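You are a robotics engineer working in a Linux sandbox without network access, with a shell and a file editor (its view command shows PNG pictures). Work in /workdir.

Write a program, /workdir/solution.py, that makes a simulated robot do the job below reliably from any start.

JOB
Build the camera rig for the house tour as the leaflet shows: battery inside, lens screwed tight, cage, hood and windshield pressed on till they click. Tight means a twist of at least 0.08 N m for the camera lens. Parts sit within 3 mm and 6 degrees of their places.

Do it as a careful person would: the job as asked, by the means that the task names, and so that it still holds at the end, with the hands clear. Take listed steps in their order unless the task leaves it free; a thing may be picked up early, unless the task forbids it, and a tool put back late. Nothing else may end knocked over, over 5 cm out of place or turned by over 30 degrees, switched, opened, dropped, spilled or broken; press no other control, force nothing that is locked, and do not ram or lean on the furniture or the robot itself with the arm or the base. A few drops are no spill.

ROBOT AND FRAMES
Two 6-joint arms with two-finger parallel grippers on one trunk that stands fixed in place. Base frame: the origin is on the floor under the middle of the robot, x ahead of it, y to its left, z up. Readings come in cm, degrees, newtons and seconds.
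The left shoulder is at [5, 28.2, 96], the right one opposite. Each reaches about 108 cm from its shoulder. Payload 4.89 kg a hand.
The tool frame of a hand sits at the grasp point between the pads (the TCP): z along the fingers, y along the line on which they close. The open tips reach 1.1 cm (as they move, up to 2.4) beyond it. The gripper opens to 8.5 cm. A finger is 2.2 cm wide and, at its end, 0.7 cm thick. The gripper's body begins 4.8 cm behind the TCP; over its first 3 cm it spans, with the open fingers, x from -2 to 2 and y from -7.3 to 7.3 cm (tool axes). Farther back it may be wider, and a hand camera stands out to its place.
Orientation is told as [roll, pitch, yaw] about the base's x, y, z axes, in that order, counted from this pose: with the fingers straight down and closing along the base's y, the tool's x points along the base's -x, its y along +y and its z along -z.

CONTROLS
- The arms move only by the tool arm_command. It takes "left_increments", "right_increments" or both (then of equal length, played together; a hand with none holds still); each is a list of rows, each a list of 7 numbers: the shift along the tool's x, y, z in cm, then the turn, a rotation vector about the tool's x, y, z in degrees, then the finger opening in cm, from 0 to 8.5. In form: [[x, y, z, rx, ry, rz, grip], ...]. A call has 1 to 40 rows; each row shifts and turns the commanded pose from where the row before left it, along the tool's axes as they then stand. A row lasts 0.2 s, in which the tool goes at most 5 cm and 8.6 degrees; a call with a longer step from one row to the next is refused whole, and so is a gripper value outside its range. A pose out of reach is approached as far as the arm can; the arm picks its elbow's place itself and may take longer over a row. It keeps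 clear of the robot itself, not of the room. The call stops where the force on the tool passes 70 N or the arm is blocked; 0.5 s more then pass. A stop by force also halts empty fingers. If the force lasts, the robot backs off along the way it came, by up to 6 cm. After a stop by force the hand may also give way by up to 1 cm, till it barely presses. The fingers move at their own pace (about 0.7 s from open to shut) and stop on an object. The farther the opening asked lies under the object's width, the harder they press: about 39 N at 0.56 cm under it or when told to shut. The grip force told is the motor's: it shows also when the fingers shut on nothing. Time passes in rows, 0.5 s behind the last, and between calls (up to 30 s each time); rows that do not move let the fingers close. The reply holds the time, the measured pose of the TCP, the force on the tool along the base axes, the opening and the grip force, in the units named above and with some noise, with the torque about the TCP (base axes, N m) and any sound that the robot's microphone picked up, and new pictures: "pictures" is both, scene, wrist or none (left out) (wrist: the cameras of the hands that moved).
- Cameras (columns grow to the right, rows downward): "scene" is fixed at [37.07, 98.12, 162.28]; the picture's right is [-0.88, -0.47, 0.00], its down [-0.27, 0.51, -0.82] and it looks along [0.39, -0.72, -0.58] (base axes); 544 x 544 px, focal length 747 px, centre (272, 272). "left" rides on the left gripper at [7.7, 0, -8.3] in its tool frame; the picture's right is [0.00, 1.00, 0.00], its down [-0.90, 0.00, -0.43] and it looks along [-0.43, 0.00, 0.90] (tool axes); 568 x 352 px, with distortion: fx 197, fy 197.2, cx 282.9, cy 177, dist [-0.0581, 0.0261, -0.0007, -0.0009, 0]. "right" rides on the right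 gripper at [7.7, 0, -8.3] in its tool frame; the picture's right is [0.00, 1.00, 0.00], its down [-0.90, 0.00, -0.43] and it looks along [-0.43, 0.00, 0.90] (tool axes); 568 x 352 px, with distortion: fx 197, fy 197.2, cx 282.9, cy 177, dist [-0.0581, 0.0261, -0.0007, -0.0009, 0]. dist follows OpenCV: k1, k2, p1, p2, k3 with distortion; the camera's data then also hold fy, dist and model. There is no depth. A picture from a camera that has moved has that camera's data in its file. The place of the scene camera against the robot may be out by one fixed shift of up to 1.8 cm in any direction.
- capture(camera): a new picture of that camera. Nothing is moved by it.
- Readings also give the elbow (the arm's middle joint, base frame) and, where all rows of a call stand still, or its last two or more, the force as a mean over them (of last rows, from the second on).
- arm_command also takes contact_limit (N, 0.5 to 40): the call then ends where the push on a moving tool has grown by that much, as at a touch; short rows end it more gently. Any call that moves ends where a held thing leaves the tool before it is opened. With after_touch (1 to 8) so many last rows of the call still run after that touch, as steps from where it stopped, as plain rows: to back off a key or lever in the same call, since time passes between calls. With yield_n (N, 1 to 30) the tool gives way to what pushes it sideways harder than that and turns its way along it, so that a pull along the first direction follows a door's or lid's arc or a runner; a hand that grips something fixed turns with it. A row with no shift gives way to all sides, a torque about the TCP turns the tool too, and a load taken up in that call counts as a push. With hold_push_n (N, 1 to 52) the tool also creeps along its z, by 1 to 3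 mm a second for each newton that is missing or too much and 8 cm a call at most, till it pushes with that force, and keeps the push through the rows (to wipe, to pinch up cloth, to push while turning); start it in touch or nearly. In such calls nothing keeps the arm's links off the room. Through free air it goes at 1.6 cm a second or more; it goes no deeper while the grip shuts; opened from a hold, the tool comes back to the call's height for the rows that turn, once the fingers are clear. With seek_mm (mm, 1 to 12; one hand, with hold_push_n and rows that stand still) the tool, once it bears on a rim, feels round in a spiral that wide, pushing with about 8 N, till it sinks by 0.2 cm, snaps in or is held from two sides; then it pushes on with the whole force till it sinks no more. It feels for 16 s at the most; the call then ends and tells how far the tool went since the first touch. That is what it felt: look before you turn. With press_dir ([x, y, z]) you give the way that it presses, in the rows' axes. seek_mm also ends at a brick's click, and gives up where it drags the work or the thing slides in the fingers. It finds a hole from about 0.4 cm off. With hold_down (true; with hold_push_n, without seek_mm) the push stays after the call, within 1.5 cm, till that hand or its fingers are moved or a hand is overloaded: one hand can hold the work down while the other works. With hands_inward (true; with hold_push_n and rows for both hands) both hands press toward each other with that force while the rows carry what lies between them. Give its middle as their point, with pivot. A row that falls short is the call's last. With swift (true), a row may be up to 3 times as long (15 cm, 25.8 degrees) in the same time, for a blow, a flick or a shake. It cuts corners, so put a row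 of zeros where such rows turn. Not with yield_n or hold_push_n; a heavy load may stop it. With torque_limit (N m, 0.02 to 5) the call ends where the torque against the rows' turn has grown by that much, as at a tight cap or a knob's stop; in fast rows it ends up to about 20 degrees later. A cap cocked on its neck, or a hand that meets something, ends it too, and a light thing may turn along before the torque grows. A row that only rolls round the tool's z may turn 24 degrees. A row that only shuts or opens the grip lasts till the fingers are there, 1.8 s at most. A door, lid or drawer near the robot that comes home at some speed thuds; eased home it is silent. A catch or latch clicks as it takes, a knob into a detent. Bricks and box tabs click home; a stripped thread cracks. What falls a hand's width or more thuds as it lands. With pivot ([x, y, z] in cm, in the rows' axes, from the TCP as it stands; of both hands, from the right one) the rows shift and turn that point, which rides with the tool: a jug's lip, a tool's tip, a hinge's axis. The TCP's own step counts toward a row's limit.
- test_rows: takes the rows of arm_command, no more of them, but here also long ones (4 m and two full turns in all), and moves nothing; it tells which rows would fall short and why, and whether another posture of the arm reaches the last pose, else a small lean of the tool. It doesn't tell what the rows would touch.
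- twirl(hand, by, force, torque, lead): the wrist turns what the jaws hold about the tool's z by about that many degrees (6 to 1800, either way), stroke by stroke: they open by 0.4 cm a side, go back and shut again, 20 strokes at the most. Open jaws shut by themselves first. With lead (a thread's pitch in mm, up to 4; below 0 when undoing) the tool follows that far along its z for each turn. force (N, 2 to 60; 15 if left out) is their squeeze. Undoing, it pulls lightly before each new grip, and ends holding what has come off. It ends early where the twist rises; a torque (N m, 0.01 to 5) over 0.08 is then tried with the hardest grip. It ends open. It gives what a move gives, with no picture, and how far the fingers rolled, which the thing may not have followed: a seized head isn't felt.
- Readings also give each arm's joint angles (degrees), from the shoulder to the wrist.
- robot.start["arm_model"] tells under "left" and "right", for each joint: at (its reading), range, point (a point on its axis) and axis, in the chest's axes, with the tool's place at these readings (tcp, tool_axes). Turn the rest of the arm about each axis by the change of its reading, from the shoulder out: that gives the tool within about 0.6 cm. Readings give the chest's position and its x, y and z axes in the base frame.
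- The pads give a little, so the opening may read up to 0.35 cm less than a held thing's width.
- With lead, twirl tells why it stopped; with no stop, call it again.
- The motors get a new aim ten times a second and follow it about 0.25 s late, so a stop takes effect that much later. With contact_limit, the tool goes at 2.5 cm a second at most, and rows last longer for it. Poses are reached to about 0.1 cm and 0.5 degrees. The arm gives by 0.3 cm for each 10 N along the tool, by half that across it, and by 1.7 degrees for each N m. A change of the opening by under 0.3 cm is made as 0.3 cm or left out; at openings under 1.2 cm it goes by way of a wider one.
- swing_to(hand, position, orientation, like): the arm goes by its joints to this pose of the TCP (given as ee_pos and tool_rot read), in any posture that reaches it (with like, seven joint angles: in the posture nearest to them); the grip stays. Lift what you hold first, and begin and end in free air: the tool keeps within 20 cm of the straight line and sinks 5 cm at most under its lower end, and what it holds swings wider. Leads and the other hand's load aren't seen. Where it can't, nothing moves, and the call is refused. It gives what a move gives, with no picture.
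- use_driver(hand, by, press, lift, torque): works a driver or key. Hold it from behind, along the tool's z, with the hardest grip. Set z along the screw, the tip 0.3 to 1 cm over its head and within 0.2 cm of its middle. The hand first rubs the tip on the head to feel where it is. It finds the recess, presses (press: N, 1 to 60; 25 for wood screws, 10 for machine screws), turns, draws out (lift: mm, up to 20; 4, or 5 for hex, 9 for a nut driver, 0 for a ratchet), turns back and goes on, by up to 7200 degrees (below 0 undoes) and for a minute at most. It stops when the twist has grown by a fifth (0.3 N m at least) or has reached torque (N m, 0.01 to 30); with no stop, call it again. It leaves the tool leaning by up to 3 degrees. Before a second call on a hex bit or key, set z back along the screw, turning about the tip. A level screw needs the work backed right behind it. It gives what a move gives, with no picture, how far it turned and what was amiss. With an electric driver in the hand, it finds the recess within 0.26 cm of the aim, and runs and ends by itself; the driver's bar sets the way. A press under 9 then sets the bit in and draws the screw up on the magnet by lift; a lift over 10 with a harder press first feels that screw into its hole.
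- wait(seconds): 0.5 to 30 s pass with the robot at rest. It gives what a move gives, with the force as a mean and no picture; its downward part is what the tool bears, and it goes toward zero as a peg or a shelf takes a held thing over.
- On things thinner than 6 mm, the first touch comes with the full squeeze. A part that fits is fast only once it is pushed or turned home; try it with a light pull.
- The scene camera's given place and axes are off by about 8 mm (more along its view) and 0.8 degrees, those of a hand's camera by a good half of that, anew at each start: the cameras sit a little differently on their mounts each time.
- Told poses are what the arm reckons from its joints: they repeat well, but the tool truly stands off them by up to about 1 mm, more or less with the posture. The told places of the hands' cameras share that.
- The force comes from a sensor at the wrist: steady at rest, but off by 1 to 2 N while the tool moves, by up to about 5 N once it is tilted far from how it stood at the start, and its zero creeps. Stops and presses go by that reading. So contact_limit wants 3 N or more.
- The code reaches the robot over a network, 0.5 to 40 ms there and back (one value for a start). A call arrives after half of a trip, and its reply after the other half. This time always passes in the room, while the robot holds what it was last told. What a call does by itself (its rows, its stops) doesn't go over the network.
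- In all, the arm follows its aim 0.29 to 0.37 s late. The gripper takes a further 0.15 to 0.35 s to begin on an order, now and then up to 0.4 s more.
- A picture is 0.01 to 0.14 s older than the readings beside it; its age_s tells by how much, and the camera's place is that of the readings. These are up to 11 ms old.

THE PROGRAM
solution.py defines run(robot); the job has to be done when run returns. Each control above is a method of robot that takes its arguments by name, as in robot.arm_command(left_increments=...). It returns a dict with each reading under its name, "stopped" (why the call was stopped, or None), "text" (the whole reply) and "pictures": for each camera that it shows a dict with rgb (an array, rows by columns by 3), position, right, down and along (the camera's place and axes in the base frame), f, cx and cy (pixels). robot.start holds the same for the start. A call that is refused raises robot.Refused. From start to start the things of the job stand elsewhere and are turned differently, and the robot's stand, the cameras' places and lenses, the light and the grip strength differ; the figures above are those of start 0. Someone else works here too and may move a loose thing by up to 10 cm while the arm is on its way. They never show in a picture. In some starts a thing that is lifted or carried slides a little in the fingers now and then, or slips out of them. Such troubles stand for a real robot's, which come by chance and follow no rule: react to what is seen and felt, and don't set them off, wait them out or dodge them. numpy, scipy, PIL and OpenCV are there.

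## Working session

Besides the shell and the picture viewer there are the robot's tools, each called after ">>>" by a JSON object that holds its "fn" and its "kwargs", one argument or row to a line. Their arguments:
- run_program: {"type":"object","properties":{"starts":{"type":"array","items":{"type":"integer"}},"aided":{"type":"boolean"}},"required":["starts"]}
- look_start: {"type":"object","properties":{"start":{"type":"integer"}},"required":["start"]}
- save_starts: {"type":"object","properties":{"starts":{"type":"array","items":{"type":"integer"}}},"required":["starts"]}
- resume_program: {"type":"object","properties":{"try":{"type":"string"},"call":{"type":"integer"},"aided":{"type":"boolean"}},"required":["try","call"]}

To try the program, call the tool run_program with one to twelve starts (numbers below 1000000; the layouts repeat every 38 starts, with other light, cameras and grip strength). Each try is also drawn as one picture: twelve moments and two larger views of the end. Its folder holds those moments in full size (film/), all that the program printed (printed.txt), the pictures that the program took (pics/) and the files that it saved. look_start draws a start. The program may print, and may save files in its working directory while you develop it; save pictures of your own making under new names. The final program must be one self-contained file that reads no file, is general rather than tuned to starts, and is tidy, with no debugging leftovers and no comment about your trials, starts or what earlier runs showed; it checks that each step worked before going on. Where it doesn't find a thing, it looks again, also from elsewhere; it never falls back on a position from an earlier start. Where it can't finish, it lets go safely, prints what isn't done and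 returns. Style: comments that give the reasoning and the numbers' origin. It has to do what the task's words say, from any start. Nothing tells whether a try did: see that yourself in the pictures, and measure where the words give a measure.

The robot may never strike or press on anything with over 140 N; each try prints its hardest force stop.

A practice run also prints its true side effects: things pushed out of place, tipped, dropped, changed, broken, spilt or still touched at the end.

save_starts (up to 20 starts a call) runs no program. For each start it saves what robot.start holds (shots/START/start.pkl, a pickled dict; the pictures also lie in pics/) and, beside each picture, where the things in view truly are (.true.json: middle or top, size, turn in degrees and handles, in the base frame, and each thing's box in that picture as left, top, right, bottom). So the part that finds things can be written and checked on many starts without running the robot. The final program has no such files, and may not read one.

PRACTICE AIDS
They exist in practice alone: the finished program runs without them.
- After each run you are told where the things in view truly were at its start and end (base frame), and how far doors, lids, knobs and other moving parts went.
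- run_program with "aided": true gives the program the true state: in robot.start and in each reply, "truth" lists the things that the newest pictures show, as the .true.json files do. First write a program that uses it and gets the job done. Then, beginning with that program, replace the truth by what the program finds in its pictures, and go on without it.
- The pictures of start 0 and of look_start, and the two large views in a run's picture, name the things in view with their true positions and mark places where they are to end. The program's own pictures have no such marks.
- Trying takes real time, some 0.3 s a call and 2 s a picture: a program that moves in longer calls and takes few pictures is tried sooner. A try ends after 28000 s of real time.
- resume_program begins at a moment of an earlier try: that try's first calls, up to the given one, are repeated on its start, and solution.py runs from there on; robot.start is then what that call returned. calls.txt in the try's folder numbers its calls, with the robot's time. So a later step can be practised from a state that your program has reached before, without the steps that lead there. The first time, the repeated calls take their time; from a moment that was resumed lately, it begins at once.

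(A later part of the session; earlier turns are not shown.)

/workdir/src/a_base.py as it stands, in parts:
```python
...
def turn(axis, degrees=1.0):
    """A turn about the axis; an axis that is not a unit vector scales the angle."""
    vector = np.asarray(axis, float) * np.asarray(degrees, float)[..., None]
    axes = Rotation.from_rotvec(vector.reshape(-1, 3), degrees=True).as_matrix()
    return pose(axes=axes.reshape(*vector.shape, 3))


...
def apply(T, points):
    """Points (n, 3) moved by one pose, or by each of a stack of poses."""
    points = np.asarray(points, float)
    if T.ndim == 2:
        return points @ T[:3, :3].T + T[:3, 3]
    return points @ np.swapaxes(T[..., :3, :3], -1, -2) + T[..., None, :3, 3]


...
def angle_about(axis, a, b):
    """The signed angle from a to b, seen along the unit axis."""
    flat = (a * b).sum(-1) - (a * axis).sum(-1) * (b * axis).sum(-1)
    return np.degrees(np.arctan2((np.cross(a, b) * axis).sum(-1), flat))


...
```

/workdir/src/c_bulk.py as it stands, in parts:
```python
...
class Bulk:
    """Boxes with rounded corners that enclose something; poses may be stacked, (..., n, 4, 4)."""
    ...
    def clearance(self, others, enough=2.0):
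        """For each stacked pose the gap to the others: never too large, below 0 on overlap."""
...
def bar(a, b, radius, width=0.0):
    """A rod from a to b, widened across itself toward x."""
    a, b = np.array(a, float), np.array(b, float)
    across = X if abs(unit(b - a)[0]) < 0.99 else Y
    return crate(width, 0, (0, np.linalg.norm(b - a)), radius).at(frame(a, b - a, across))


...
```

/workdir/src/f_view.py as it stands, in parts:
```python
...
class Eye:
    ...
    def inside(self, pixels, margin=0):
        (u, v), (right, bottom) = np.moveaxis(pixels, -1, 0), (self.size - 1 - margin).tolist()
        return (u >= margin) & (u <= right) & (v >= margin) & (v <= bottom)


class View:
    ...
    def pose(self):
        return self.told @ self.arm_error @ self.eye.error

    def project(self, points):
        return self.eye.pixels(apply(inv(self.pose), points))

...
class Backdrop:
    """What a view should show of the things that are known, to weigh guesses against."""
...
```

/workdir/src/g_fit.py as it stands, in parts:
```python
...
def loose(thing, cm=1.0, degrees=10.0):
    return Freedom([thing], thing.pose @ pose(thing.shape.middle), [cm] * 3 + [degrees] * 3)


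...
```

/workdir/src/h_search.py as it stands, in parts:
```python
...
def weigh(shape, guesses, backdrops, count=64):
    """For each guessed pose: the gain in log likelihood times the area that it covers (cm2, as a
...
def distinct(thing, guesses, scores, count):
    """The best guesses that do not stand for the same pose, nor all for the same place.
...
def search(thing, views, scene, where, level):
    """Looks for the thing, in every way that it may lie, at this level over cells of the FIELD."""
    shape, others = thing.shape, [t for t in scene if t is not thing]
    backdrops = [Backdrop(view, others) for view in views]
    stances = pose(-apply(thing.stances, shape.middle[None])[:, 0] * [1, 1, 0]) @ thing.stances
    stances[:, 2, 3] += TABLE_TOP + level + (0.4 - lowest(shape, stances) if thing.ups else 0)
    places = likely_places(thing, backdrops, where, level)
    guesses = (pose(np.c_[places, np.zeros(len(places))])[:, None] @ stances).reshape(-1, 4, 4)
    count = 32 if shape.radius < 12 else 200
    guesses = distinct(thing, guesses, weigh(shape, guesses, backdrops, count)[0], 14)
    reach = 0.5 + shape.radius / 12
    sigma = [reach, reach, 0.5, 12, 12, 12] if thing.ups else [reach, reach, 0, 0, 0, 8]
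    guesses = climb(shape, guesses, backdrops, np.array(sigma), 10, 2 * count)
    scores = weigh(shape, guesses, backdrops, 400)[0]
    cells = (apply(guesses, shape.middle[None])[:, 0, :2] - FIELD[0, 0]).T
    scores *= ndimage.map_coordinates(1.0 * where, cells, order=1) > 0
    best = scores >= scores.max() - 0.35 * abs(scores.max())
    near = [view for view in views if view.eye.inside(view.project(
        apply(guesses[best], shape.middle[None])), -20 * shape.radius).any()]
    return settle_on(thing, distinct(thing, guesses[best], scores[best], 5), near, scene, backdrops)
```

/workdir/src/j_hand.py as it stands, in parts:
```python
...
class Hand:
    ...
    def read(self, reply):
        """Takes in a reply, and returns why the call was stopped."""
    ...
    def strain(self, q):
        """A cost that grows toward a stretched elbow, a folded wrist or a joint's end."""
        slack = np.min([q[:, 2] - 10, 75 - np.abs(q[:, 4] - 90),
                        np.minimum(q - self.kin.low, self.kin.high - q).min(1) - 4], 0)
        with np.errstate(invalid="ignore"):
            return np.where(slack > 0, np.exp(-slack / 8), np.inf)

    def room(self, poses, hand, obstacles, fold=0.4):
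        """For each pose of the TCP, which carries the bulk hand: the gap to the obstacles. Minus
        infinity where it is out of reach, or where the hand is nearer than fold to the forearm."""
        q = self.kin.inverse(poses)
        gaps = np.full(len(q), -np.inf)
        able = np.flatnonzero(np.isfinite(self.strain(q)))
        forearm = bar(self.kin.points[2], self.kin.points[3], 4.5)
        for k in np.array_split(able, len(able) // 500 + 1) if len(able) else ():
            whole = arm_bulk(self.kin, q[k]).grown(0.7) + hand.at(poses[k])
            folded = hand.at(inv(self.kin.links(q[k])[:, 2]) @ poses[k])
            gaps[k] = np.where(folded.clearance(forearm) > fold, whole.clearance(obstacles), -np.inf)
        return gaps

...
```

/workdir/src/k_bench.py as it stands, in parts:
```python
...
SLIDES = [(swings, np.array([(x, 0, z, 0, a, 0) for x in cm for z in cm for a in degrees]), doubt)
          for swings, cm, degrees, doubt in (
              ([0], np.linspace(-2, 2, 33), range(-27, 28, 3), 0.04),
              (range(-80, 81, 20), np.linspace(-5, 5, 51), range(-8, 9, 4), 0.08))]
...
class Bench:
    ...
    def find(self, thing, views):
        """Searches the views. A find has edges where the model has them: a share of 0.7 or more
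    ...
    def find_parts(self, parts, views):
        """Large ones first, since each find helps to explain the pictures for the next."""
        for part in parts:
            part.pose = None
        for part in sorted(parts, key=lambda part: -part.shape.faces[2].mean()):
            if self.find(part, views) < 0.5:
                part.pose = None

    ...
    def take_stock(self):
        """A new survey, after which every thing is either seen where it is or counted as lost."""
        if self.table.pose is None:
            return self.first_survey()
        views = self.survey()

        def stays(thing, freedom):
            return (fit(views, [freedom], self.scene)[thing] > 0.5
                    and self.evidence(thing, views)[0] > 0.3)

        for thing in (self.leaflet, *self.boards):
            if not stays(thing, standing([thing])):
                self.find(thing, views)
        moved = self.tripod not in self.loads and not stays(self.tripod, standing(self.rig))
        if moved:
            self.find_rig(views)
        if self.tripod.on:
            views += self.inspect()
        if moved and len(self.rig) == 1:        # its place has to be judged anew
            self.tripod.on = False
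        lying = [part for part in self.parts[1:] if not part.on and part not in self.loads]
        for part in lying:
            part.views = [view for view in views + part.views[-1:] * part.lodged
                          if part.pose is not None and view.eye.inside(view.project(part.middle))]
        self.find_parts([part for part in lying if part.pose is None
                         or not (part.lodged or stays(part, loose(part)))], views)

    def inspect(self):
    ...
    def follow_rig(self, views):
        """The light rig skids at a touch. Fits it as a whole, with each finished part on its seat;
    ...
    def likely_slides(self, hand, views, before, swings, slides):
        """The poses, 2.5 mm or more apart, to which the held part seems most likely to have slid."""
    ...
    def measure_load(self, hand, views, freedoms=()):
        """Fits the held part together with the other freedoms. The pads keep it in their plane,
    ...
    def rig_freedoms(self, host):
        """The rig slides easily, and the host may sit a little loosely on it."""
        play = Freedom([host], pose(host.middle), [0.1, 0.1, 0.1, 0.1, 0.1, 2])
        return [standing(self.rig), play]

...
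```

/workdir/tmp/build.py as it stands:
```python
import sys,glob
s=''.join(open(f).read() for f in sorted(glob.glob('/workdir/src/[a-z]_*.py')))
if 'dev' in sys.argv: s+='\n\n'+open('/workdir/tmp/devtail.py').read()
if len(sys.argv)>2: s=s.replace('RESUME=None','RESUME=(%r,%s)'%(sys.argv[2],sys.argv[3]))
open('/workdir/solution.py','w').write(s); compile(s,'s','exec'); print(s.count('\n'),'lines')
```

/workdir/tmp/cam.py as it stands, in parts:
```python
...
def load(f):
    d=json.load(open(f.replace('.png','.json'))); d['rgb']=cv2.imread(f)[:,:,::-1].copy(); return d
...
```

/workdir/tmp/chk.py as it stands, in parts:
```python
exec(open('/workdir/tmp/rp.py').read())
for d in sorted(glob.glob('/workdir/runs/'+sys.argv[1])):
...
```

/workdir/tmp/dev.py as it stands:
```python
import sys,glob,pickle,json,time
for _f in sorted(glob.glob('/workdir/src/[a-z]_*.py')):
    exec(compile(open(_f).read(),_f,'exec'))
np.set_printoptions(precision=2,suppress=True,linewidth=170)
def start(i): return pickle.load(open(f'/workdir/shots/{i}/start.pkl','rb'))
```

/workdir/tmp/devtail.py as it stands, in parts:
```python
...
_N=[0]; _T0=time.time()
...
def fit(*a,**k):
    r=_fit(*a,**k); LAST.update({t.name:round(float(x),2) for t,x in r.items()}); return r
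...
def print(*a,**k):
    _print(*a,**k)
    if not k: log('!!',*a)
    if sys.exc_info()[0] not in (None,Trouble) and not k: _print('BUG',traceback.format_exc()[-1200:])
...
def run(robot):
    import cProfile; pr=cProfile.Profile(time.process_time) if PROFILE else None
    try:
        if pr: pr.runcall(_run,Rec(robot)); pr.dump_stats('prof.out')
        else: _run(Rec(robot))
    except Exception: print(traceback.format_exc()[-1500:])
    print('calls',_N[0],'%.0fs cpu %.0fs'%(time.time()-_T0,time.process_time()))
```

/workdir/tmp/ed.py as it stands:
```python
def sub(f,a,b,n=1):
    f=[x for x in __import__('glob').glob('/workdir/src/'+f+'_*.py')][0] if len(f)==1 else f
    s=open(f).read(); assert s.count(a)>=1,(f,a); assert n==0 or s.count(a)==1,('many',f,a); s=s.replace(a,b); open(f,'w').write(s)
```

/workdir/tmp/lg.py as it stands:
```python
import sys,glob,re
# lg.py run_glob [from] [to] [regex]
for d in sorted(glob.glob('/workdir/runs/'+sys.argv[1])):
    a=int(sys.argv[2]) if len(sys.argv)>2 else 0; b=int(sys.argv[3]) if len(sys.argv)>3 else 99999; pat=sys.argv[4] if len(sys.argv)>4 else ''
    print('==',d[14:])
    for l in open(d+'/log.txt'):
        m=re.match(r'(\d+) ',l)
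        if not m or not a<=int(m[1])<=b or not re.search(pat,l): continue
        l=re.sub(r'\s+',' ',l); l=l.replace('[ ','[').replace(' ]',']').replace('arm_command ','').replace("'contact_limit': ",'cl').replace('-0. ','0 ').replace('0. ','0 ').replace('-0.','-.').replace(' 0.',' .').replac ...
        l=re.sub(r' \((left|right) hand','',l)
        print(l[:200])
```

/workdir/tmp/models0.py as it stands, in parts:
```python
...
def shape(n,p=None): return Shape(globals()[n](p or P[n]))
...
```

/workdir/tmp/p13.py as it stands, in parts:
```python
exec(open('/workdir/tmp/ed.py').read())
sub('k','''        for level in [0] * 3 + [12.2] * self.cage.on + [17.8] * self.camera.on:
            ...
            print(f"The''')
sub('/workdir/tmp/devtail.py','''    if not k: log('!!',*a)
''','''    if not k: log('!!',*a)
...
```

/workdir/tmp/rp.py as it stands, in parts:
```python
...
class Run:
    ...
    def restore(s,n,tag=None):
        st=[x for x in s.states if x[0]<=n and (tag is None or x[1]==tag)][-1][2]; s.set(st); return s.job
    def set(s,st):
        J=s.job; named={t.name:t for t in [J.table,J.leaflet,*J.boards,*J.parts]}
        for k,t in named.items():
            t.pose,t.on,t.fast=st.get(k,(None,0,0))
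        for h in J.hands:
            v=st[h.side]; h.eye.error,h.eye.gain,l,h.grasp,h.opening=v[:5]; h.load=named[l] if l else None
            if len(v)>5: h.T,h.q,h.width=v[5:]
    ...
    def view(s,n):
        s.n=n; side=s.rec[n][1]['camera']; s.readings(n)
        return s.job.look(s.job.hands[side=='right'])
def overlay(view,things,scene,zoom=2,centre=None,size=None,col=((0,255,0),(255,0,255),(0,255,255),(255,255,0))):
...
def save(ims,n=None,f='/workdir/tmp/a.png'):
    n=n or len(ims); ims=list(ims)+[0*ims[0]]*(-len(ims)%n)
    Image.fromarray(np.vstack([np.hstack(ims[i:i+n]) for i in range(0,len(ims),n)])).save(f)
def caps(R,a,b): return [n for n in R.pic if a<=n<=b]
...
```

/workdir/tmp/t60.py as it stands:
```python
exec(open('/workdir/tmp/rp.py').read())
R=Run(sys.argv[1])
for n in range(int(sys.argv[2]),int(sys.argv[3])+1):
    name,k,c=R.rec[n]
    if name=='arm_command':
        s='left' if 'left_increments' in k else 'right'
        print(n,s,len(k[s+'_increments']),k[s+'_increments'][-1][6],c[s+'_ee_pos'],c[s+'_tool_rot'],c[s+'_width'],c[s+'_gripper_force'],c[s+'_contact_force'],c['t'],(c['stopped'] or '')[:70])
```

```bash
cd /workdir; cat > tmp/t93.py <<'EOF'
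exec(open('/workdir/tmp/rp.py').read())
R=Run('052_start97'); ns=caps(R,0,30)
st=[x for x in R.states if x[1]=='advance'][0][2]
vs=[]
for n in ns: R.restore(n); R.set({**st}); vs.append(R.view(n))
R.set(st); J=R.job; b=J.battery
print(angle_about(Z,X,b.pose[:3,0]))
T0=b.pose
g=settle_on
def spy(thing,guesses,views,scene,backdrops):
    for G in guesses:
        r=g(thing,[G],views,scene,backdrops)
        print('guess',apply(G,thing.shape.middle),G[2,:3],'%.0f'%angle_about(Z,X,G[:3,0]),'->',thing.middle,thing.pose[2,:3],'%.0f'%angle_about(Z,X,thing.pose[:3,0]),np.array(r),weigh(thing.shape,thing.pose[None],backdrops,400)[0])
    return g(thing,guesses,views,scene,backdrops)
settle_on=spy
b.pose=None; print(J.find(b,vs))
for a in range(0,180,15):
    b.pose=pose(T0[:3,3])@turn(Z,a); bd=[Backdrop(v,[t for t in J.scene if t is not b]) for v in vs]
    s0=weigh(b.shape,b.pose[None],bd,400)[0]
    s=fit(vs,[loose(b)],J.scene)[b]; print(a,s0,'%.0f %.2f'%(angle_about(Z,X,b.pose[:3,0]),s),weigh(b.shape,b.pose[None],bd,400)[0])
b.pose=T0
save([overlay(v,[b],J.scene,4,b.middle,300) for v in vs if v.eye.inside(v.project(b.middle))][:8],4)
EOF
python tmp/t93.py
```

```text
137.68393279622774
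guess [66.62 29.71 77.16] [-0.    0.04  1.  ] 131 -> [66.61 29.66 77.17] [0.01 0.01 1.  ] 135 [2.59 0.54] [27.42]
guess [66.67 29.64 77.22] [-0.02 -0.    1.  ] -2 -> [66.71 29.75 77.05] [-0.02  0.04  1.  ] -13 [2.47 0.48] [26.05]
guess [71.36 37.17 75.34] [ 1.   -0.03 -0.01] -167 -> [71.32 37.19 75.34] [ 1.   -0.03 -0.01] -174 [-1.44  0.17] [-4.36]
guess [71.22 37.43 75.61] [ 0.99 -0.09 -0.06] 39 -> [71.22 37.31 77.06] [ 0.99 -0.09 -0.13] 61 [-2.2   0.29] [-21.67]
guess [71.33 37.29 75.61] [0.99 0.02 0.12] -10 -> [71.36 37.18 75.61] [0.99 0.01 0.12] -4 [-2.04  0.22] [-4.85]
guess [71.27 37.1  75.56] [ 0.99  0.03 -0.12] 23 -> [71.19 36.97 75.99] [ 0.98  0.07 -0.18] 32 [-2.1   0.16] [-9.58]
guess [70.84 36.67 75.11] [0.12 0.99 0.04] -36 -> [71.12 37.02 75.21] [0.08 1.   0.  ] -42 [-1.19  0.44] [-7.2]
guess [88.77 40.14 76.29] [-0.11  0.99 -0.07] 51 -> [88.72 39.88 75.31] [-0.06  0.99 -0.13] 37 [-2.    0.29] [-14.56]
guess [88.87 40.08 76.28] [0.14 0.99 0.08] -126 -> [89.23 40.56 76.12] [0.14 0.99 0.08] -129 [-1.67  0.22] [-6.61]
guess [88.94 40.25 76.01] [ 1.   -0.09  0.01] -148 -> [89.72 39.4  76.36] [ 1.   -0.08 -0.02] -127 [-2.19  0.71] [-11.31]
guess [88.95 40.25 76.09] [0.99 0.08 0.06] -87 -> [89.53 40.28 76.32] [0.99 0.07 0.08] -81 [-2.13  0.45] [-11.24]
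0.537610373269451
0 [27.7] 2 0.46 [25.29]
15 [27.45] 34 0.96 [27.85]
30 [28.26] 34 0.96 [28.03]
45 [29.75] 35 0.96 [28.05]
60 [26.16] 35 0.96 [28.03]
75 [25.38] 90 0.48 [26.67]
90 [26.02] 104 0.56 [26.53]
105 [26.89] 105 0.61 [26.52]
120 [26.33] 107 0.57 [26.01]
135 [27.74] 141 0.59 [27.86]
150 [26.9] 143 0.59 [27.93]
165 [27.53] 156 0.49 [27.46]
```

View /workdir/tmp/a.png

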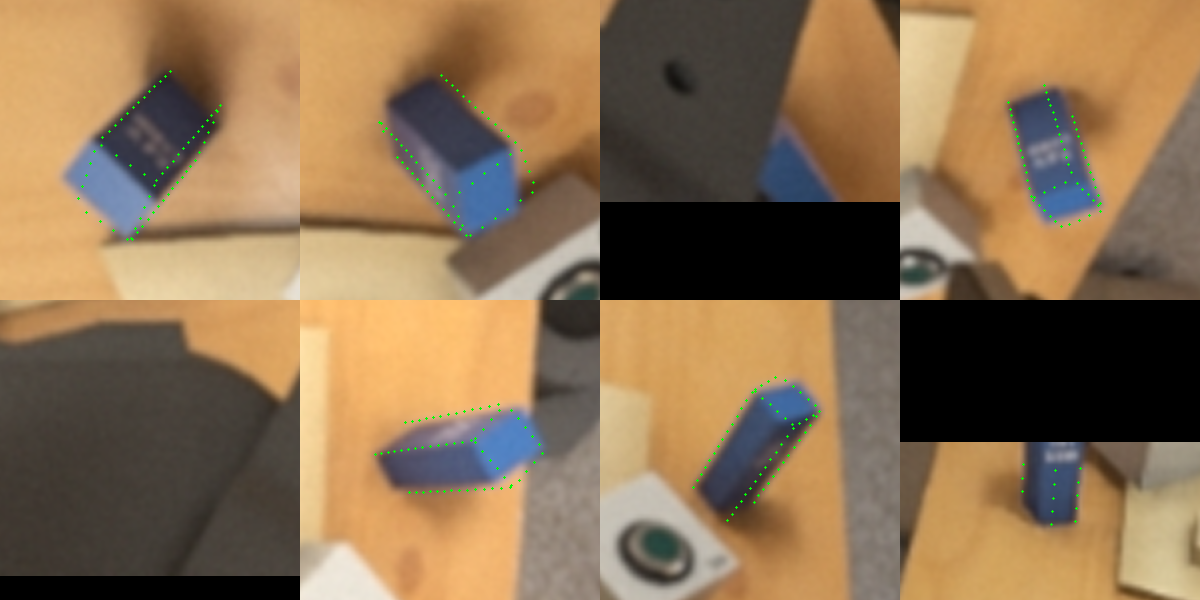

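```bash
cd /workdir; cat > tmp/p14.py <<'EOF'
exec(open('/workdir/tmp/ed.py').read())
sub('h','''    return settle_on(thing, distinct(thing, guesses[best], scores[best], 5), near, scene, backdrops)
''','''    guesses = distinct(thing, guesses[best], scores[best], 5)
    gain, support = settle_on(thing, guesses, near, scene, backdrops)
    if gain > 0.5 and support < 0.7 and thing.ups:      # colours hardly tell how a box is turned
        spun = thing.pose @ turn(Z, np.arange(0, 360 / len(thing.symmetries), 45))
        gain, support = settle_on(thing, spun, near, scene, backdrops)
    return gain, support
''')
sub('k','''        self.find_parts([part for part in lying if part.pose is None
                         or not (part.lodged or stays(part, loose(part)))], views)
''','''        # A part that was reached for twice in vain may have been misread.
        self.find_parts([part for part in lying if part.pose is None or not (
            part.lodged or part.approaches < 2 and stays(part, loose(part)))], views)
''')
EOF
python tmp/p14.py; python tmp/t93.py | tail -20 | head -8; cat > tmp/t94.py <<'EOF'
exec(open('/workdir/tmp/rp.py').read())
import tracemalloc,resource
R=Run('052_start100'); print(resource.getrusage(0).ru_maxrss/1e3)
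vs=[]
for n in (235,236): J=R.restore(n); vs.append(R.view(n))
tracemalloc.start()
def m(tag): print(tag,'%.0f MB'%(tracemalloc.get_traced_memory()[1]/1e6),'rss',resource.getrusage(0).ru_maxrss/1e3); tracemalloc.reset_peak()
J.follow_rig(vs); m('follow')
h=[h for h in J.hands if h.load][0]; b=h.load.pose
print({k.name:v for k,v in J.measure_load(h,vs,J.rig_freedoms(h.load.host)).items()}); m('load')
for s in SLIDES: J.likely_slides(h,vs,b,s[0],s[1]); m('slides')
EOF
python tmp/t94.py; cat src/c_bulk.py; cat src/f_view.py
```

```text
137.68393279622774
guess [66.62 29.71 77.16] [-0.    0.04  1.  ] 131 -> [66.61 29.66 77.17] [0.01 0.01 1.  ] 135 [2.59 0.54] [27.42]
guess [66.67 29.64 77.22] [-0.02 -0.    1.  ] -2 -> [66.71 29.75 77.05] [-0.02  0.04  1.  ] -13 [2.47 0.48] [26.05]
guess [66.61 29.66 77.17] [0.01 0.01 1.  ] 135 -> [66.58 29.55 77.09] [-0.    0.01  1.  ] 140 [2.59 0.56] [27.52]
guess [66.61 29.66 77.17] [ 0.01 -0.    1.  ] -180 -> [66.72 29.82 77.07] [-0.   -0.08  1.  ] -179 [2.42 0.41] [24.62]
guess [66.61 29.66 77.17] [ 0.01 -0.01  1.  ] -135 -> [66.59 29.53 77.03] [-0. -0.  1.] -145 [2.75 0.95] [29.2]
guess [66.61 29.66 77.17] [-0.   -0.01  1.  ] -90 -> [66.62 29.53 77.02] [-0.01 -0.01  1.  ] -77 [2.57 0.58] [25.98]
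0.9534883720930233
100.46
follow 21 MB rss 123.864
{'hood': np.float64(0.7423562391313847), 'tripod': np.float64(0.8339663373609852), 'battery': np.float64(0.0), 'cage': np.float64(0.8476684765467203), 'camera': np.float64(0.7699514300500655), 'lens': np.float64(0.7757518269398005)}
load 780 MB rss 908.372
slides 793 MB rss 919.2
slides 224 MB rss 919.2


# ----------------------------------------------------------------------------------------------
# Clearances
# ----------------------------------------------------------------------------------------------

class Bulk:
    """Boxes with rounded corners that enclose something; poses may be stacked, (..., n, 4, 4)."""

    def __init__(self, poses, halves, radii):
        self.poses, self.halves, self.radii = poses, halves, radii

    def __add__(self, other):
        lead = np.broadcast_shapes(self.poses.shape[:-3], other.poses.shape[:-3])
        poses = [np.broadcast_to(b.poses, lead + b.poses.shape[-3:]) for b in (self, other)]
        return Bulk(np.concatenate(poses, -3), np.vstack([self.halves, other.halves]),
                    np.r_[self.radii, other.radii])

    def at(self, T):
        return Bulk(T[..., None, :, :] @ self.poses, self.halves, self.radii)

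    def grown(self, margin):
        return Bulk(self.poses, self.halves, self.radii + margin)

    def reach(self, direction):
        """How far it extends in a unit direction."""
        extents = (np.abs(direction @ self.poses[..., :3, :3]) * self.halves).sum(-1)
        return (self.poses[..., :3, 3] @ direction + extents + self.radii).max(-1)

    def clearance(self, others, enough=2.0):
        """For each stacked pose the gap to the others: never too large, below 0 on overlap."""
        mine, theirs = self.poses.reshape(-1, len(self.radii), 4, 4), others.poses.reshape(-1, 4, 4)
        least = np.full(len(mine), float(enough))
        axes, places = theirs[:, :3, :3], theirs[:, :3, 3]
        centres = mine[..., :3, 3] @ np.swapaxes(axes, 0, 1).reshape(3, -1)
        centres = centres.reshape(*mine.shape[:2], len(axes), 3)
        centres -= np.einsum("kij,ki->kj", axes, places)
        outside = np.linalg.norm(np.maximum(np.abs(centres) - others.halves, 0), axis=-1)
        reach = np.linalg.norm(self.halves, axis=1) + self.radii
        m, i, k = np.nonzero(outside - reach[:, None] - others.radii < enough)
        # Each near pair in the other box's frame. The gap along any line is a lower bound; it is
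        # exact along a face's normal, across two edges, or between the nearest points.
        R, t = np.swapaxes(axes[k], 1, 2) @ mine[m, i, :3, :3], centres[m, i, k]
        a, b, point = self.halves[i], others.halves[k], t
        for _ in range(3):
            on_other = np.clip(point, -b, b)
            local = np.clip(np.einsum("pij,pi->pj", R, on_other - t), -a, a)
            point = t + np.einsum("pij,pj->pi", R, local)
        own = np.swapaxes(R, 1, 2)
        lines = unit(np.concatenate([np.broadcast_to(np.eye(3), R.shape), own,
                                     (point - np.clip(point, -b, b))[:, None]]
                                    + [np.cross(own, e) for e in np.eye(3)], 1))
        gaps = (np.abs(lines @ t[..., None]) - np.abs(lines) @ b[..., None]
                - np.abs(lines @ R) @ a[..., None])[..., 0]
        gaps[np.linalg.norm(lines, axis=-1) < 0.5] = -np.inf
        np.minimum.at(least, m, gaps.max(1, initial=-np.inf) - self.radii[i] - others.radii[k])
        return least

    def cast(self, eye, rays):
        """For unit rays from the eye: the distance to the first box that does not hold the eye."""
        depth = np.full(len(rays), np.inf)
        for T, half, radius in zip(self.poses.reshape(-1, 4, 4), self.halves, self.radii):
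            toward, half = T[:3, 3] - eye, half + radius
            near = np.flatnonzero(toward @ toward - (rays @ toward) ** 2 < half @ half)
            slope = rays[near] @ T[:3, :3] + 1e-12
            middle, reach = toward @ T[:3, :3] / slope, half / np.abs(slope)
            first = (middle - reach).max(1)
            hit = (first < (middle + reach).min(1)) & (first > 0)
            depth[near[hit]] = np.minimum(depth[near[hit]], first[hit])
        return depth


NOTHING = Bulk(np.zeros((0, 4, 4)), np.zeros((0, 3)), np.zeros(0))


def crate(x, y, z, radius=0.0):
    """A box along the axes; each extent is a (from, to) pair, or a size about zero."""
    ends = np.array([span(x), span(y), span(z)], float)
    return Bulk(pose(ends.mean(1))[None], np.abs(ends @ [-0.5, 0.5])[None], np.array([radius]))


def bar(a, b, radius, width=0.0):
    """A rod from a to b, widened across itself toward x."""
    a, b = np.array(a, float), np.array(b, float)
    across = X if abs(unit(b - a)[0]) < 0.99 else Y
    return crate(width, 0, (0, np.linalg.norm(b - a)), radius).at(frame(a, b - a, across))


def drum(radius, z):
    """An eight-sided prism round a cylinder along z."""
    side = crate(2 * radius, 0.83 * radius, z)
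    return sum((side.at(turn(Z, a)) for a in (45, 90, 135)), side)


# ----------------------------------------------------------------------------------------------
# Pictures
# ----------------------------------------------------------------------------------------------

# Where a hand's camera is meant to sit in the tool frame (x: picture's right, z: its view).
CAMERA_MOUNT = frame((7.7, 0, -8.3), (-0.4304, 0, 0.9026), Y)


# Each paint's colours from full light to deep shade, with their share in per cent. They are read
# from the hands' pictures after scaling these so that the table's median colour is WOOD.
WOOD = (200, 153, 100)
SWATCHES = {
    BLACK: "5e5a58:12 67503a:5 403b39:15 34261c:29 2f251e:31 180b0a:2 0f0d0c:6",
    GREY: "848080:64 5b504a:14 523f31:16 332e2a:5",
    PALE: "b4afac:70 857669:12 7b6c5e:12 64503f:6",
    METAL: "c2bab6:13 857972:19 8b7056:9 64564a:22 5e4d3e:23 654933:7 3f1814:6",
    RED: "ec8b81:8 da5349:7 ae2c22:26 752b1c:11 85180c:11 711610:30 4b0604:6",
    BLUE: "8392b5:11 526b9b:13 4166a0:14 635f68:11 625551:9 3d455d:25 3c3c47:17",
    GLASS: "c8c7cb:6 7b7980:9 53535f:16 47495a:18 393f53:51",
    GREEN: "e6e8eb:6 737a76:11 44514d:14 304340:14 28423f:21 213e3c:26 193d3c:7",
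    ORANGE: "d2a779:5 ba854d:11 b87d3d:19 bc7b34:15 b97226:21 9b5c20:17 915621:12",
    YELLOW: "c3a260:8 c7aa4f:11 c0a23b:15 bd9e2e:28 916a17:13 7f5c25:11 7f5919:14",
    PANEL: "a5906e:44 847051:32 725d3e:16 5e5141:8",
    PAPER: "c8bcb2:83 95695f:5 6c6157:12",
    BOARD: "c8b28e:95 69533a:5",
    TABLE: "d6ae84:10 cea06c:15 c79661:30 be8d58:45",
    ROOM: "918379:14 786d67:42 635851:19 5e4e41:14 4f2a17:3 292523:8",
}
# Colours are compared by brightness, warmth and greenness, each in units of its usual scatter.
TONES = np.array([[1 / 3, 1, -0.5], [1 / 3, 0, 1], [1 / 3, -1, -0.5]]) / [0.16, 0.1, 0.04]


def tone(colours):
    return (np.log(np.add(colours, 15.0)) @ TONES).astype(np.float32)


PAINT_TONES = [tone([list(bytes.fromhex(s[:6])) for s in text.split()]) for text in SWATCHES.values()]
PAINT_SHARES = [[int(s[7:]) for s in text.split()] for text in SWATCHES.values()]
MEAN_TONES = np.array([np.average(t, 0, s) for t, s in zip(PAINT_TONES, PAINT_SHARES)])
# A face that looks up is brighter than an upright one, which the table's wood tints warm.
LIT = np.array([3.5, -3.0, 0.0])


def paint_odds(colours):
    """The log likelihood of each colour (n, 3) under each paint: (n, paints)."""
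    tones = tone(colours)
    odds = np.zeros((len(SWATCHES), len(tones)), np.float32)
    for paint in SWATCHES:
        for swatch, share in zip(PAINT_TONES[paint], PAINT_SHARES[paint]):
            apart = tones - swatch
            # Student's t with five degrees of freedom: its long tails forgive odd light.
            odds[paint] += share / (1 + np.einsum("ij,ij->i", apart, apart) / 5) ** 4
    return np.log(odds.T + 0.02 * odds.mean(0)[:, None] + 0.01)


class Eye:
    """A hand's camera: its lens, how it sits off its told place, and its colour cast."""

    def __init__(self, picture):
        self.size = np.array(np.shape(picture["rgb"])[1::-1])
        self.focal = np.array([picture["f"], picture.get("fy", picture["f"])])
        self.centre = np.array([picture["cx"], picture["cy"]])
        self.dist = np.array(picture.get("dist", np.zeros(5)), float)
        self.error = np.eye(4)
        self.gain = np.ones(3, np.float32)
        # One ray for each square of 2 x 2 pixels, in the camera's own frame.
        grid = np.stack(np.meshgrid(*(np.arange(0.5, n, 2) for n in self.size)), -1)
        flat = cv2.undistortPointsIter(((grid - self.centre) / self.focal).reshape(-1, 1, 2),
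                                       np.eye(3), self.dist, None, None, (3, 20, 1e-7))[:, 0]
        self.rays, self.grid_shape = unit(np.c_[flat, np.ones(len(flat))]), grid.shape[:2]

    def pixels(self, points):
        """Where points in the camera's own frame are seen (OpenCV's lens model)."""
        depth = np.maximum(points[..., 2], 0.5)
        x, y = (np.clip(points[..., i] / depth, -2, 2) for i in (0, 1))
        k1, k2, p1, p2, k3 = self.dist.tolist()
        r2 = x * x + y * y
        near = np.minimum(r2, 3.2)      # the model holds only out to the picture's corners
        scale = 1 + near * (k1 + near * (k2 + near * k3))
        (cx, cy), (fx, fy) = self.centre.tolist(), self.focal.tolist()
        return np.stack([cx + fx * (x * scale + 2 * p1 * x * y + p2 * (r2 + 2 * x * x)),
                         cy + fy * (y * scale + 2 * p2 * x * y + p1 * (r2 + 2 * y * y))], -1)

    def inside(self, pixels, margin=0):
        (u, v), (right, bottom) = np.moveaxis(pixels, -1, 0), (self.size - 1 - margin).tolist()
        return (u >= margin) & (u <= right) & (v >= margin) & (v <= bottom)


class View:
    """One picture, with the robot as it stood in it."""

    def __init__(self, picture, eye, robot_bulk, pads):
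        self.rgb = np.asarray(picture["rgb"], np.uint8)
        self.told = frame(np.array(picture["position"]), picture["along"], picture["right"])
        self.eye, self.robot_bulk, self.pads = eye, robot_bulk, pads
        self.arm_error = np.eye(4)
        self.drawn = {}

    @property
    def pose(self):
        return self.told @ self.arm_error @ self.eye.error

    def project(self, points):
        return self.eye.pixels(apply(inv(self.pose), points))

    def image(self):
        return self.rgb.astype(np.float32) / 255

    def colours(self):
        """The picture at half its size, one row for each of the eye's rays."""
        small = cv2.resize(self.rgb, self.eye.grid_shape[::-1], interpolation=cv2.INTER_AREA)
        return small.reshape(-1, 3).astype(np.float32)

    def odds(self):
        return paint_odds(self.colours * self.eye.gain)

    def edge_maps(self):
        """For eight directions and each of the eye's rays: how clear an edge crosses there."""
        level = cv2.GaussianBlur(self.image.mean(2), (0, 0), 1.5) + 0.1
        down, right = np.gradient(cv2.GaussianBlur(self.image, (0, 0), 0.8), axis=(0, 1))
        change = np.array([np.linalg.norm(right * np.cos(a) + down * np.sin(a), axis=2)
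                           for a in np.arange(8, dtype=np.float32) * np.pi / 8])
        clear = np.clip((change - 1.5 * np.roll(change, 4, 0)) / level / 0.08, 0, 1)
        return ndimage.maximum_filter(clear, (1, 2, 2))[:, 1::2, 1::2].reshape(8, -1)

    def draw(self, thing):
        """Depth and paint along each of the eye's rays, of one thing or (None) of the robot."""
        T = self.pose if thing is None else inv(thing.pose) @ self.pose
        if thing not in self.drawn or not np.allclose(self.drawn[thing][0], T, atol=0.004):
            rays = self.eye.rays @ T[:3, :3].T
            if thing is None:
                depth, paint = self.robot_bulk.grown(0.1).cast(T[:3, 3], rays), ROOM
            else:
                depth, _, paint = thing.shape.cast(T[:3, 3], rays)
            hit = np.flatnonzero(np.isfinite(depth))
            self.drawn[thing] = T, hit, depth[hit], np.broadcast_to(paint, depth.shape)[hit]
        return self.drawn[thing][1:]


class Backdrop:
    """What a view should show of the things that are known, to weigh guesses against."""

    def __init__(self, view, things):
        self.view, self.back = view, inv(view.pose)
        self.depth = np.full(len(view.eye.rays), 500.0, np.float32)
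        self.paint = np.full(len(view.eye.rays), ROOM)
        for thing in [None, *things]:
            hit, depth, paint = view.draw(thing)
            nearer = depth < self.depth[hit]
            self.depth[hit[nearer]], self.paint[hit[nearer]] = depth[nearer], paint[nearer]
        # A single pixel counts for 3 at most, since neighbouring ones err together.
        known = view.odds[np.arange(len(self.paint)), self.paint]
        # What is seen against a known part, or against the leaflet's print, counts for less.
        most = np.where(self.paint <= PAPER, 0.7, 3).astype(np.float32)
        self.gains = np.clip(view.odds - known[:, None], -3, most[:, None])

    def cells(self, points):
        """For points in the camera's frame: the number of the ray, and whether they are seen."""
        eye = self.view.eye
        pixels = eye.pixels(points)
        seen = eye.inside(pixels) & (points[..., 2] > 3)
        column, row = np.moveaxis(((pixels + 0.5) / 2).astype(np.int32), -1, 0)
        cell = (row * eye.grid_shape[1] + column) * seen
        distance = np.sqrt(np.einsum("...i,...i->...", points, points))
        return cell, seen & (distance < self.depth[cell] + 0.5)
```

```bash
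cd /workdir; cat > tmp/p15.py <<'EOF'
exec(open('/workdir/tmp/ed.py').read())
sub('c','''        least = np.full(len(mine), float(enough))
''','''        if len(mine) > 300:     # in portions, to spare memory
            return np.concatenate([Bulk(some, self.halves, self.radii).clearance(others, enough)
                                   for some in np.array_split(mine, len(mine) // 300 + 1)])
        least = np.full(len(mine), float(enough))
''')
sub('j','''        able = np.flatnonzero(np.isfinite(self.strain(q)))
        forearm = bar(self.kin.points[2], self.kin.points[3], 4.5)
        for k in np.array_split(able, len(able) // 500 + 1) if len(able) else ():
''','''        k = np.isfinite(self.strain(q))
        if k.any():
            forearm = bar(self.kin.points[2], self.kin.points[3], 4.5)
''')
sub('/workdir/tmp/devtail.py','''print('calls',_N[0],'%.0fs cpu %.0fs'%(time.time()-_T0,time.process_time()))''','''import resource; print('calls',_N[0],'%.0fs cpu %.0fs %.0f MB'%(time.time()-_T0,time.process_time(),resource.getrusage(0).ru_maxrss/1e3))''')
EOF
python tmp/p15.py; time python tmp/t94.py; cd tmp; /usr/bin/env time -v python dry.py 9 2>&1 | egrep "Maximum res|^9"; cd ..;  python tmp/lg.py 052_start104 330 454 'find|!!|plan|>|confirm|SEATED wind|load|closed' | cut -c1-200;  python tmp/lg.py 052_start103 175 240 'find|!!|plan|>|confirm|SEATED wind|load|closed' | cut -c1-200
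```

```text
100.552
follow 21 MB rss 123.836
{'hood': np.float64(0.7423562391313847), 'tripod': np.float64(0.8339663373609852), 'battery': np.float64(0.0), 'cage': np.float64(0.8476684765467203), 'camera': np.float64(0.7699514300500655), 'lens': np.float64(0.7757518269398005)}
load 56 MB rss 170.292
slides 54 MB rss 170.292
slides 40 MB rss 170.292
== 052_start104
332 plan microphone right w1.6 lean 0 final 817s 
336 confirm [.07 .02 0 .03 -.02 12.16] .75 
340 closed microphone 1.61 
341 plan microphone right held final 829s 
345 load [.07 0 .07 -.07 -.2 .01] .82 host [.01 .01 -.02 -.04 .01 .] .89 rel [.15 -.03 4.91 .03 -.58 -.] 
348 load [.04 0 -.04 .16 -.02 .] .78 host [.02 .02 -.03 -.02 .01 .12] .88 rel [.03 .11 2.23 .49 -.19 -.] 
350 > r {cl7} [.0, .1, .5] [row 21] 
354 plan windshield right w3.4 lean 8 (rest, array([78.1 , -24.09, 76.49]), array([., 1., .])) 861s 
360 confirm [-.04 -.04 .03 .01 -.08 -4.35] .62 
364 closed windshield 2.37 
365 plan windshield right held final 875s 
369 load [-.04 .08 -.34 .2 -.37 .16] .77 host [-.01 .01 -.06 .05 0 -.12] .79 rel [-.12 .19 6.56 -.14 -.33 -.] 
372 load [-.02 .09 -.06 .87 .27 -.01] .73 host [-.02 0 -.05 .04 0 .06] .85 rel [-.03 .04 4.22 .75 .04 .] 
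374 > r {cl3} [-3.3, .2, -1.5] [row 9] 
380 SEATED windshield [-.06 -.04 -.02 -.08 -.04 .] .45 g-1.0 [-.05 -.01 2.59 -.5 -.53 .] .83 g1.4 
384 UNSEATED windshield [-.07 .01 -.01 -.07 -.01 -.] .32 g-.6 [.05 .03 2.84 .83 -10.73 .] .82 g1.7 
384 !! Looking again, since the windshield does not sit as it should. 
427 SEATED windshield [-.04 .03 -.01 -.03 0 .] .27 g-.5 [-.13 .01 2.84 .4 -2.88 .] .62 g1.7 
434 > r {cl9.0} [.3, .8, .6] [row 23] 
435 > r {cl11.700000000000001} [.1, -.3, .9] [heard: snap, row 23] 
453 SEATED windshield 
454 !! Done. 
454 !! calls 454 1057s cpu 268s 
== 052_start103
178 load [.12 -.18 .04 -.35 -1.01 -.48] .74 host [0 0 .05 -.04 -.02 .08] .85 rel [.12 3.95 .13 -.67 -1.39 -.68] 
181 load [.02 -.02 -.02 -.25 -.01 .03] .76 host [0 .01 .05 0 -.01 .04] .85 rel [-.04 1.56 .1 -.47 -.28 -.3] 
187 plan lens right w3.3 lean 1 final 403s 
193 confirm [.02 .05 0 -.06 .2 4.85] .75 
199 !! Looking again, since the fingers did not close on the lens as they should. 
real	0m7.061s
user	0m8.543s
sys	0m0.164s
```

```bash
cd /workdir; python tmp/t60.py 052_start103 190 200 | cut -c1-200; python tmp/lg.py 052_start103 0 262 'find lens|!!|plan lens|confirm|closed lens' | cut -c1-200; python tmp/lg.py 052_start97 300 775 'find|!!|plan|heard|SEATED f|closed' | cut -c1-170;
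```

```text
190 left 1 7.01 [51.96, 52.03, 104.03] [0.1, 0.2, -0.2] 7.04 0.1 [0.0, 0.1, 0.4] 419.9 
191 right 1 4.72 [78.94, -8.98, 92.08] [-39.5, 33.7, -114.5] 4.73 0.0 [-1.2, -0.5, 1.4] 421.4 
192 right 22 4.72 [81.88, -20.43, 84.89] [0.1, 0.8, 23.5] 4.73 0.1 [-0.6, 0.3, 0.5] 426.4 
194 right 1 4.72 [81.9, -20.42, 83.45] [0.1, 0.8, 23.5] 4.73 0.1 [-0.6, 0.2, 0.6] 427.8 
195 right 10 4.72 [81.83, -20.41, 78.49] [0.1, 0.8, 23.5] 4.73 0.0 [-0.7, -0.5, 0.7] 430.4 
196 right 4 4.72 [81.85, -20.39, 77.91] [0.1, 0.8, 23.5] 4.73 0.1 [-0.5, 0.3, 0.9] 431.8 
197 right 1 0.0 [81.85, -20.39, 77.9] [0.1, 0.8, 23.5] 0.0 25.9 [-0.5, 0.1, 1.0] 433.2 
198 right 1 4.72 [81.85, -20.39, 77.9] [0.1, 0.8, 23.5] 4.73 0.0 [-0.8, 0.2, 1.0] 434.9 
199 right 7 4.72 [81.94, -20.37, 84.93] [0.1, 0.8, 23.5] 4.73 0.0 [-1.2, 0.0, 0.6] 438.3 
200 right 15 4.72 [52.11, -51.98, 104.14] [0.0, 0.1, 0.0] 4.73 0.0 [-0.3, 0.8, 1.0] 441.9 
== 052_start103
32 find lens .63 [81.72 -20.46 76.24] [0 0 1.] 
36 confirm [.11 -.05 -.01 .01 .01 -.03] .86 
51 confirm [.07 -.05 .02 .06 .02 -.43] .95 
57 !! Looking again, since the battery has slipped out of the left hand. 
103 confirm [0 -.09 .01 -.01 .12 .4] .95 
129 confirm [0 -.18 .06 -.12 0 .03] .88 
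152 confirm [0 .12 .04 .07 -.15 .3] .82 
167 confirm [.09 .25 -.02 .48 .61 -.51] .9 
187 plan lens right w3.3 lean 1 final 403s 
193 confirm [.02 .05 0 -.06 .2 4.85] .75 
199 !! Looking again, since the fingers did not close on the lens as they should. 
243 find lens .62 [73.99 -21.49 76.23] [-.01 0 1.] 
243 plan lens right w3.3 lean 1 final 475s 
246 confirm [.02 0 0 -.34 .23 .15] .7 
250 closed lens 3.26 
251 plan lens right held final 486s 
== 052_start97
305 closed cage 3.96 
306 plan cage left held final 540s 
318 > l {cl24.0} [-3.2, 1.6, .7] [heard: snap, row 23] 
322 plan camera left w5.6 lean 29 final 573s 
330 closed camera 5.6 
331 plan camera left held final 583s 
332 > l {} [1.0, 1.3, .4] [heard: thud, row 9): the held thing left the tool; the commanded pose is now the measured one] 
333 !! Looking again, since the camera has slipped out of the left hand. 
375 find camera .81 [68.81 37.03 76.3] [.1 -.1 .99] 
375 plan camera left w5.6 lean 21 final 655s 
384 closed camera 5.6 
385 plan camera left held final 669s 
398 plan lens right w3.3 lean 1 final 697s 
408 closed lens 3.28 
409 plan lens right held final 708s 
418 closed camera 5.6 
435 plan hood right w4.1 lean 1 final 830s 
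445 closed hood 3.88 
446 plan hood right held final 842s 
456 closed camera 5.6 
462 > r {cl19.0} [4.6, -5.0, -3.6] [heard: snap, row 24] 
468 plan light right w2.2 lean 1 final 888s 
480 closed light 2.16 
481 plan light right held final 901s 
499 plan filter right w0.3 lean 4 final 937s 
509 closed filter .28 
511 !! Looking again, since the filter has slipped out of the right hand. 
552 UNSEATED filter [0 -.04 -.02 .03 0 -.12] .17 g-2.8 [-.21 -.2 .59 -2.78 -.48 -1.05] .32 g-2.8 
552 find filter .77 [75.77 -26.76 77.3] [-.01 -.01 1.] 
552 plan filter right w0.3 lean 1 final 1021s 
559 closed filter .28 
560 plan filter right held final 1033s 
561 > r {} [-.6, .8, .5] [heard: thud, row 15): the held thing left the tool; the commanded pose is now the measured one] 
562 !! Looking again, since the filter has slipped out of the right hand. 
605 UNSEATED filter [.02 -.03 -.02 0 .03 -.12] .23 g-2.8 [-.24 .05 3.83 3.4 1.91 1.44] .33 g-2.9 
605 find filter .74 [72.49 -10.6 74.89] [.03 1. .] 
605 plan filter left w4.6 lean 1 final 1098s 
618 closed filter 4.6 
619 plan filter left held final 1118s 
620 > l {} [2.0, .2, 1.2] [heard: thud, row 18): the held thing left the tool; the commanded pose is now the measured one] 
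621 !! Looking again, since the filter has slipped out of the left hand. 
667 UNSEATED filter [.01 -.02 -.02 .02 .02 -.06] .24 g-2.8 [.16 .3 1.02 2.46 -1.94 -1.66] .30 g-2.8 
667 find filter .69 [76.44 -8.31 74.86] [.01 1. .02] 
667 plan filter left w4.6 lean 1 final 1190s 
682 closed filter 4.6 
683 plan filter left held final 1221s 
696 SEATED filter [-.01 -.01 -.03 .01 -.05 .1] .88 g0.0 [.01 .09 -.1 .68 -.24 1.64] .89 g0.1 
696 plan microphone right w1.6 lean 15 final 1250s 
706 closed microphone 1.6 
707 plan microphone right held final 1264s 
721 plan windshield right w3.4 lean 14 final 1300s 
729 closed windshield 2.48 
730 plan windshield right held final 1312s 
758 > r {cl9.0} [-.3, -.7, 2.3] [heard: snap, row 22] 
774 SEATED filter [0 .03 -.03 -.01 -.04 .01] .75 g0.7 [-.02 .06 -.11 .12 .28 1.62] .75 g0.6 
775 !! Done. 
775 !! calls 775 1404s cpu 300s 
```

```bash
cd /workdir; python tmp/build.py dev; cd tmp; timeout 300 python dry.py 9
```

```text
2638 lines
9 31s 125 DOWN(r tri 76,0 up[0 0 1] yaw-90) bat@0 cag@0 cam@60 [roll 0.5] len@0 hoo@0 lig@0 fil@0 mic@0 win@15
```

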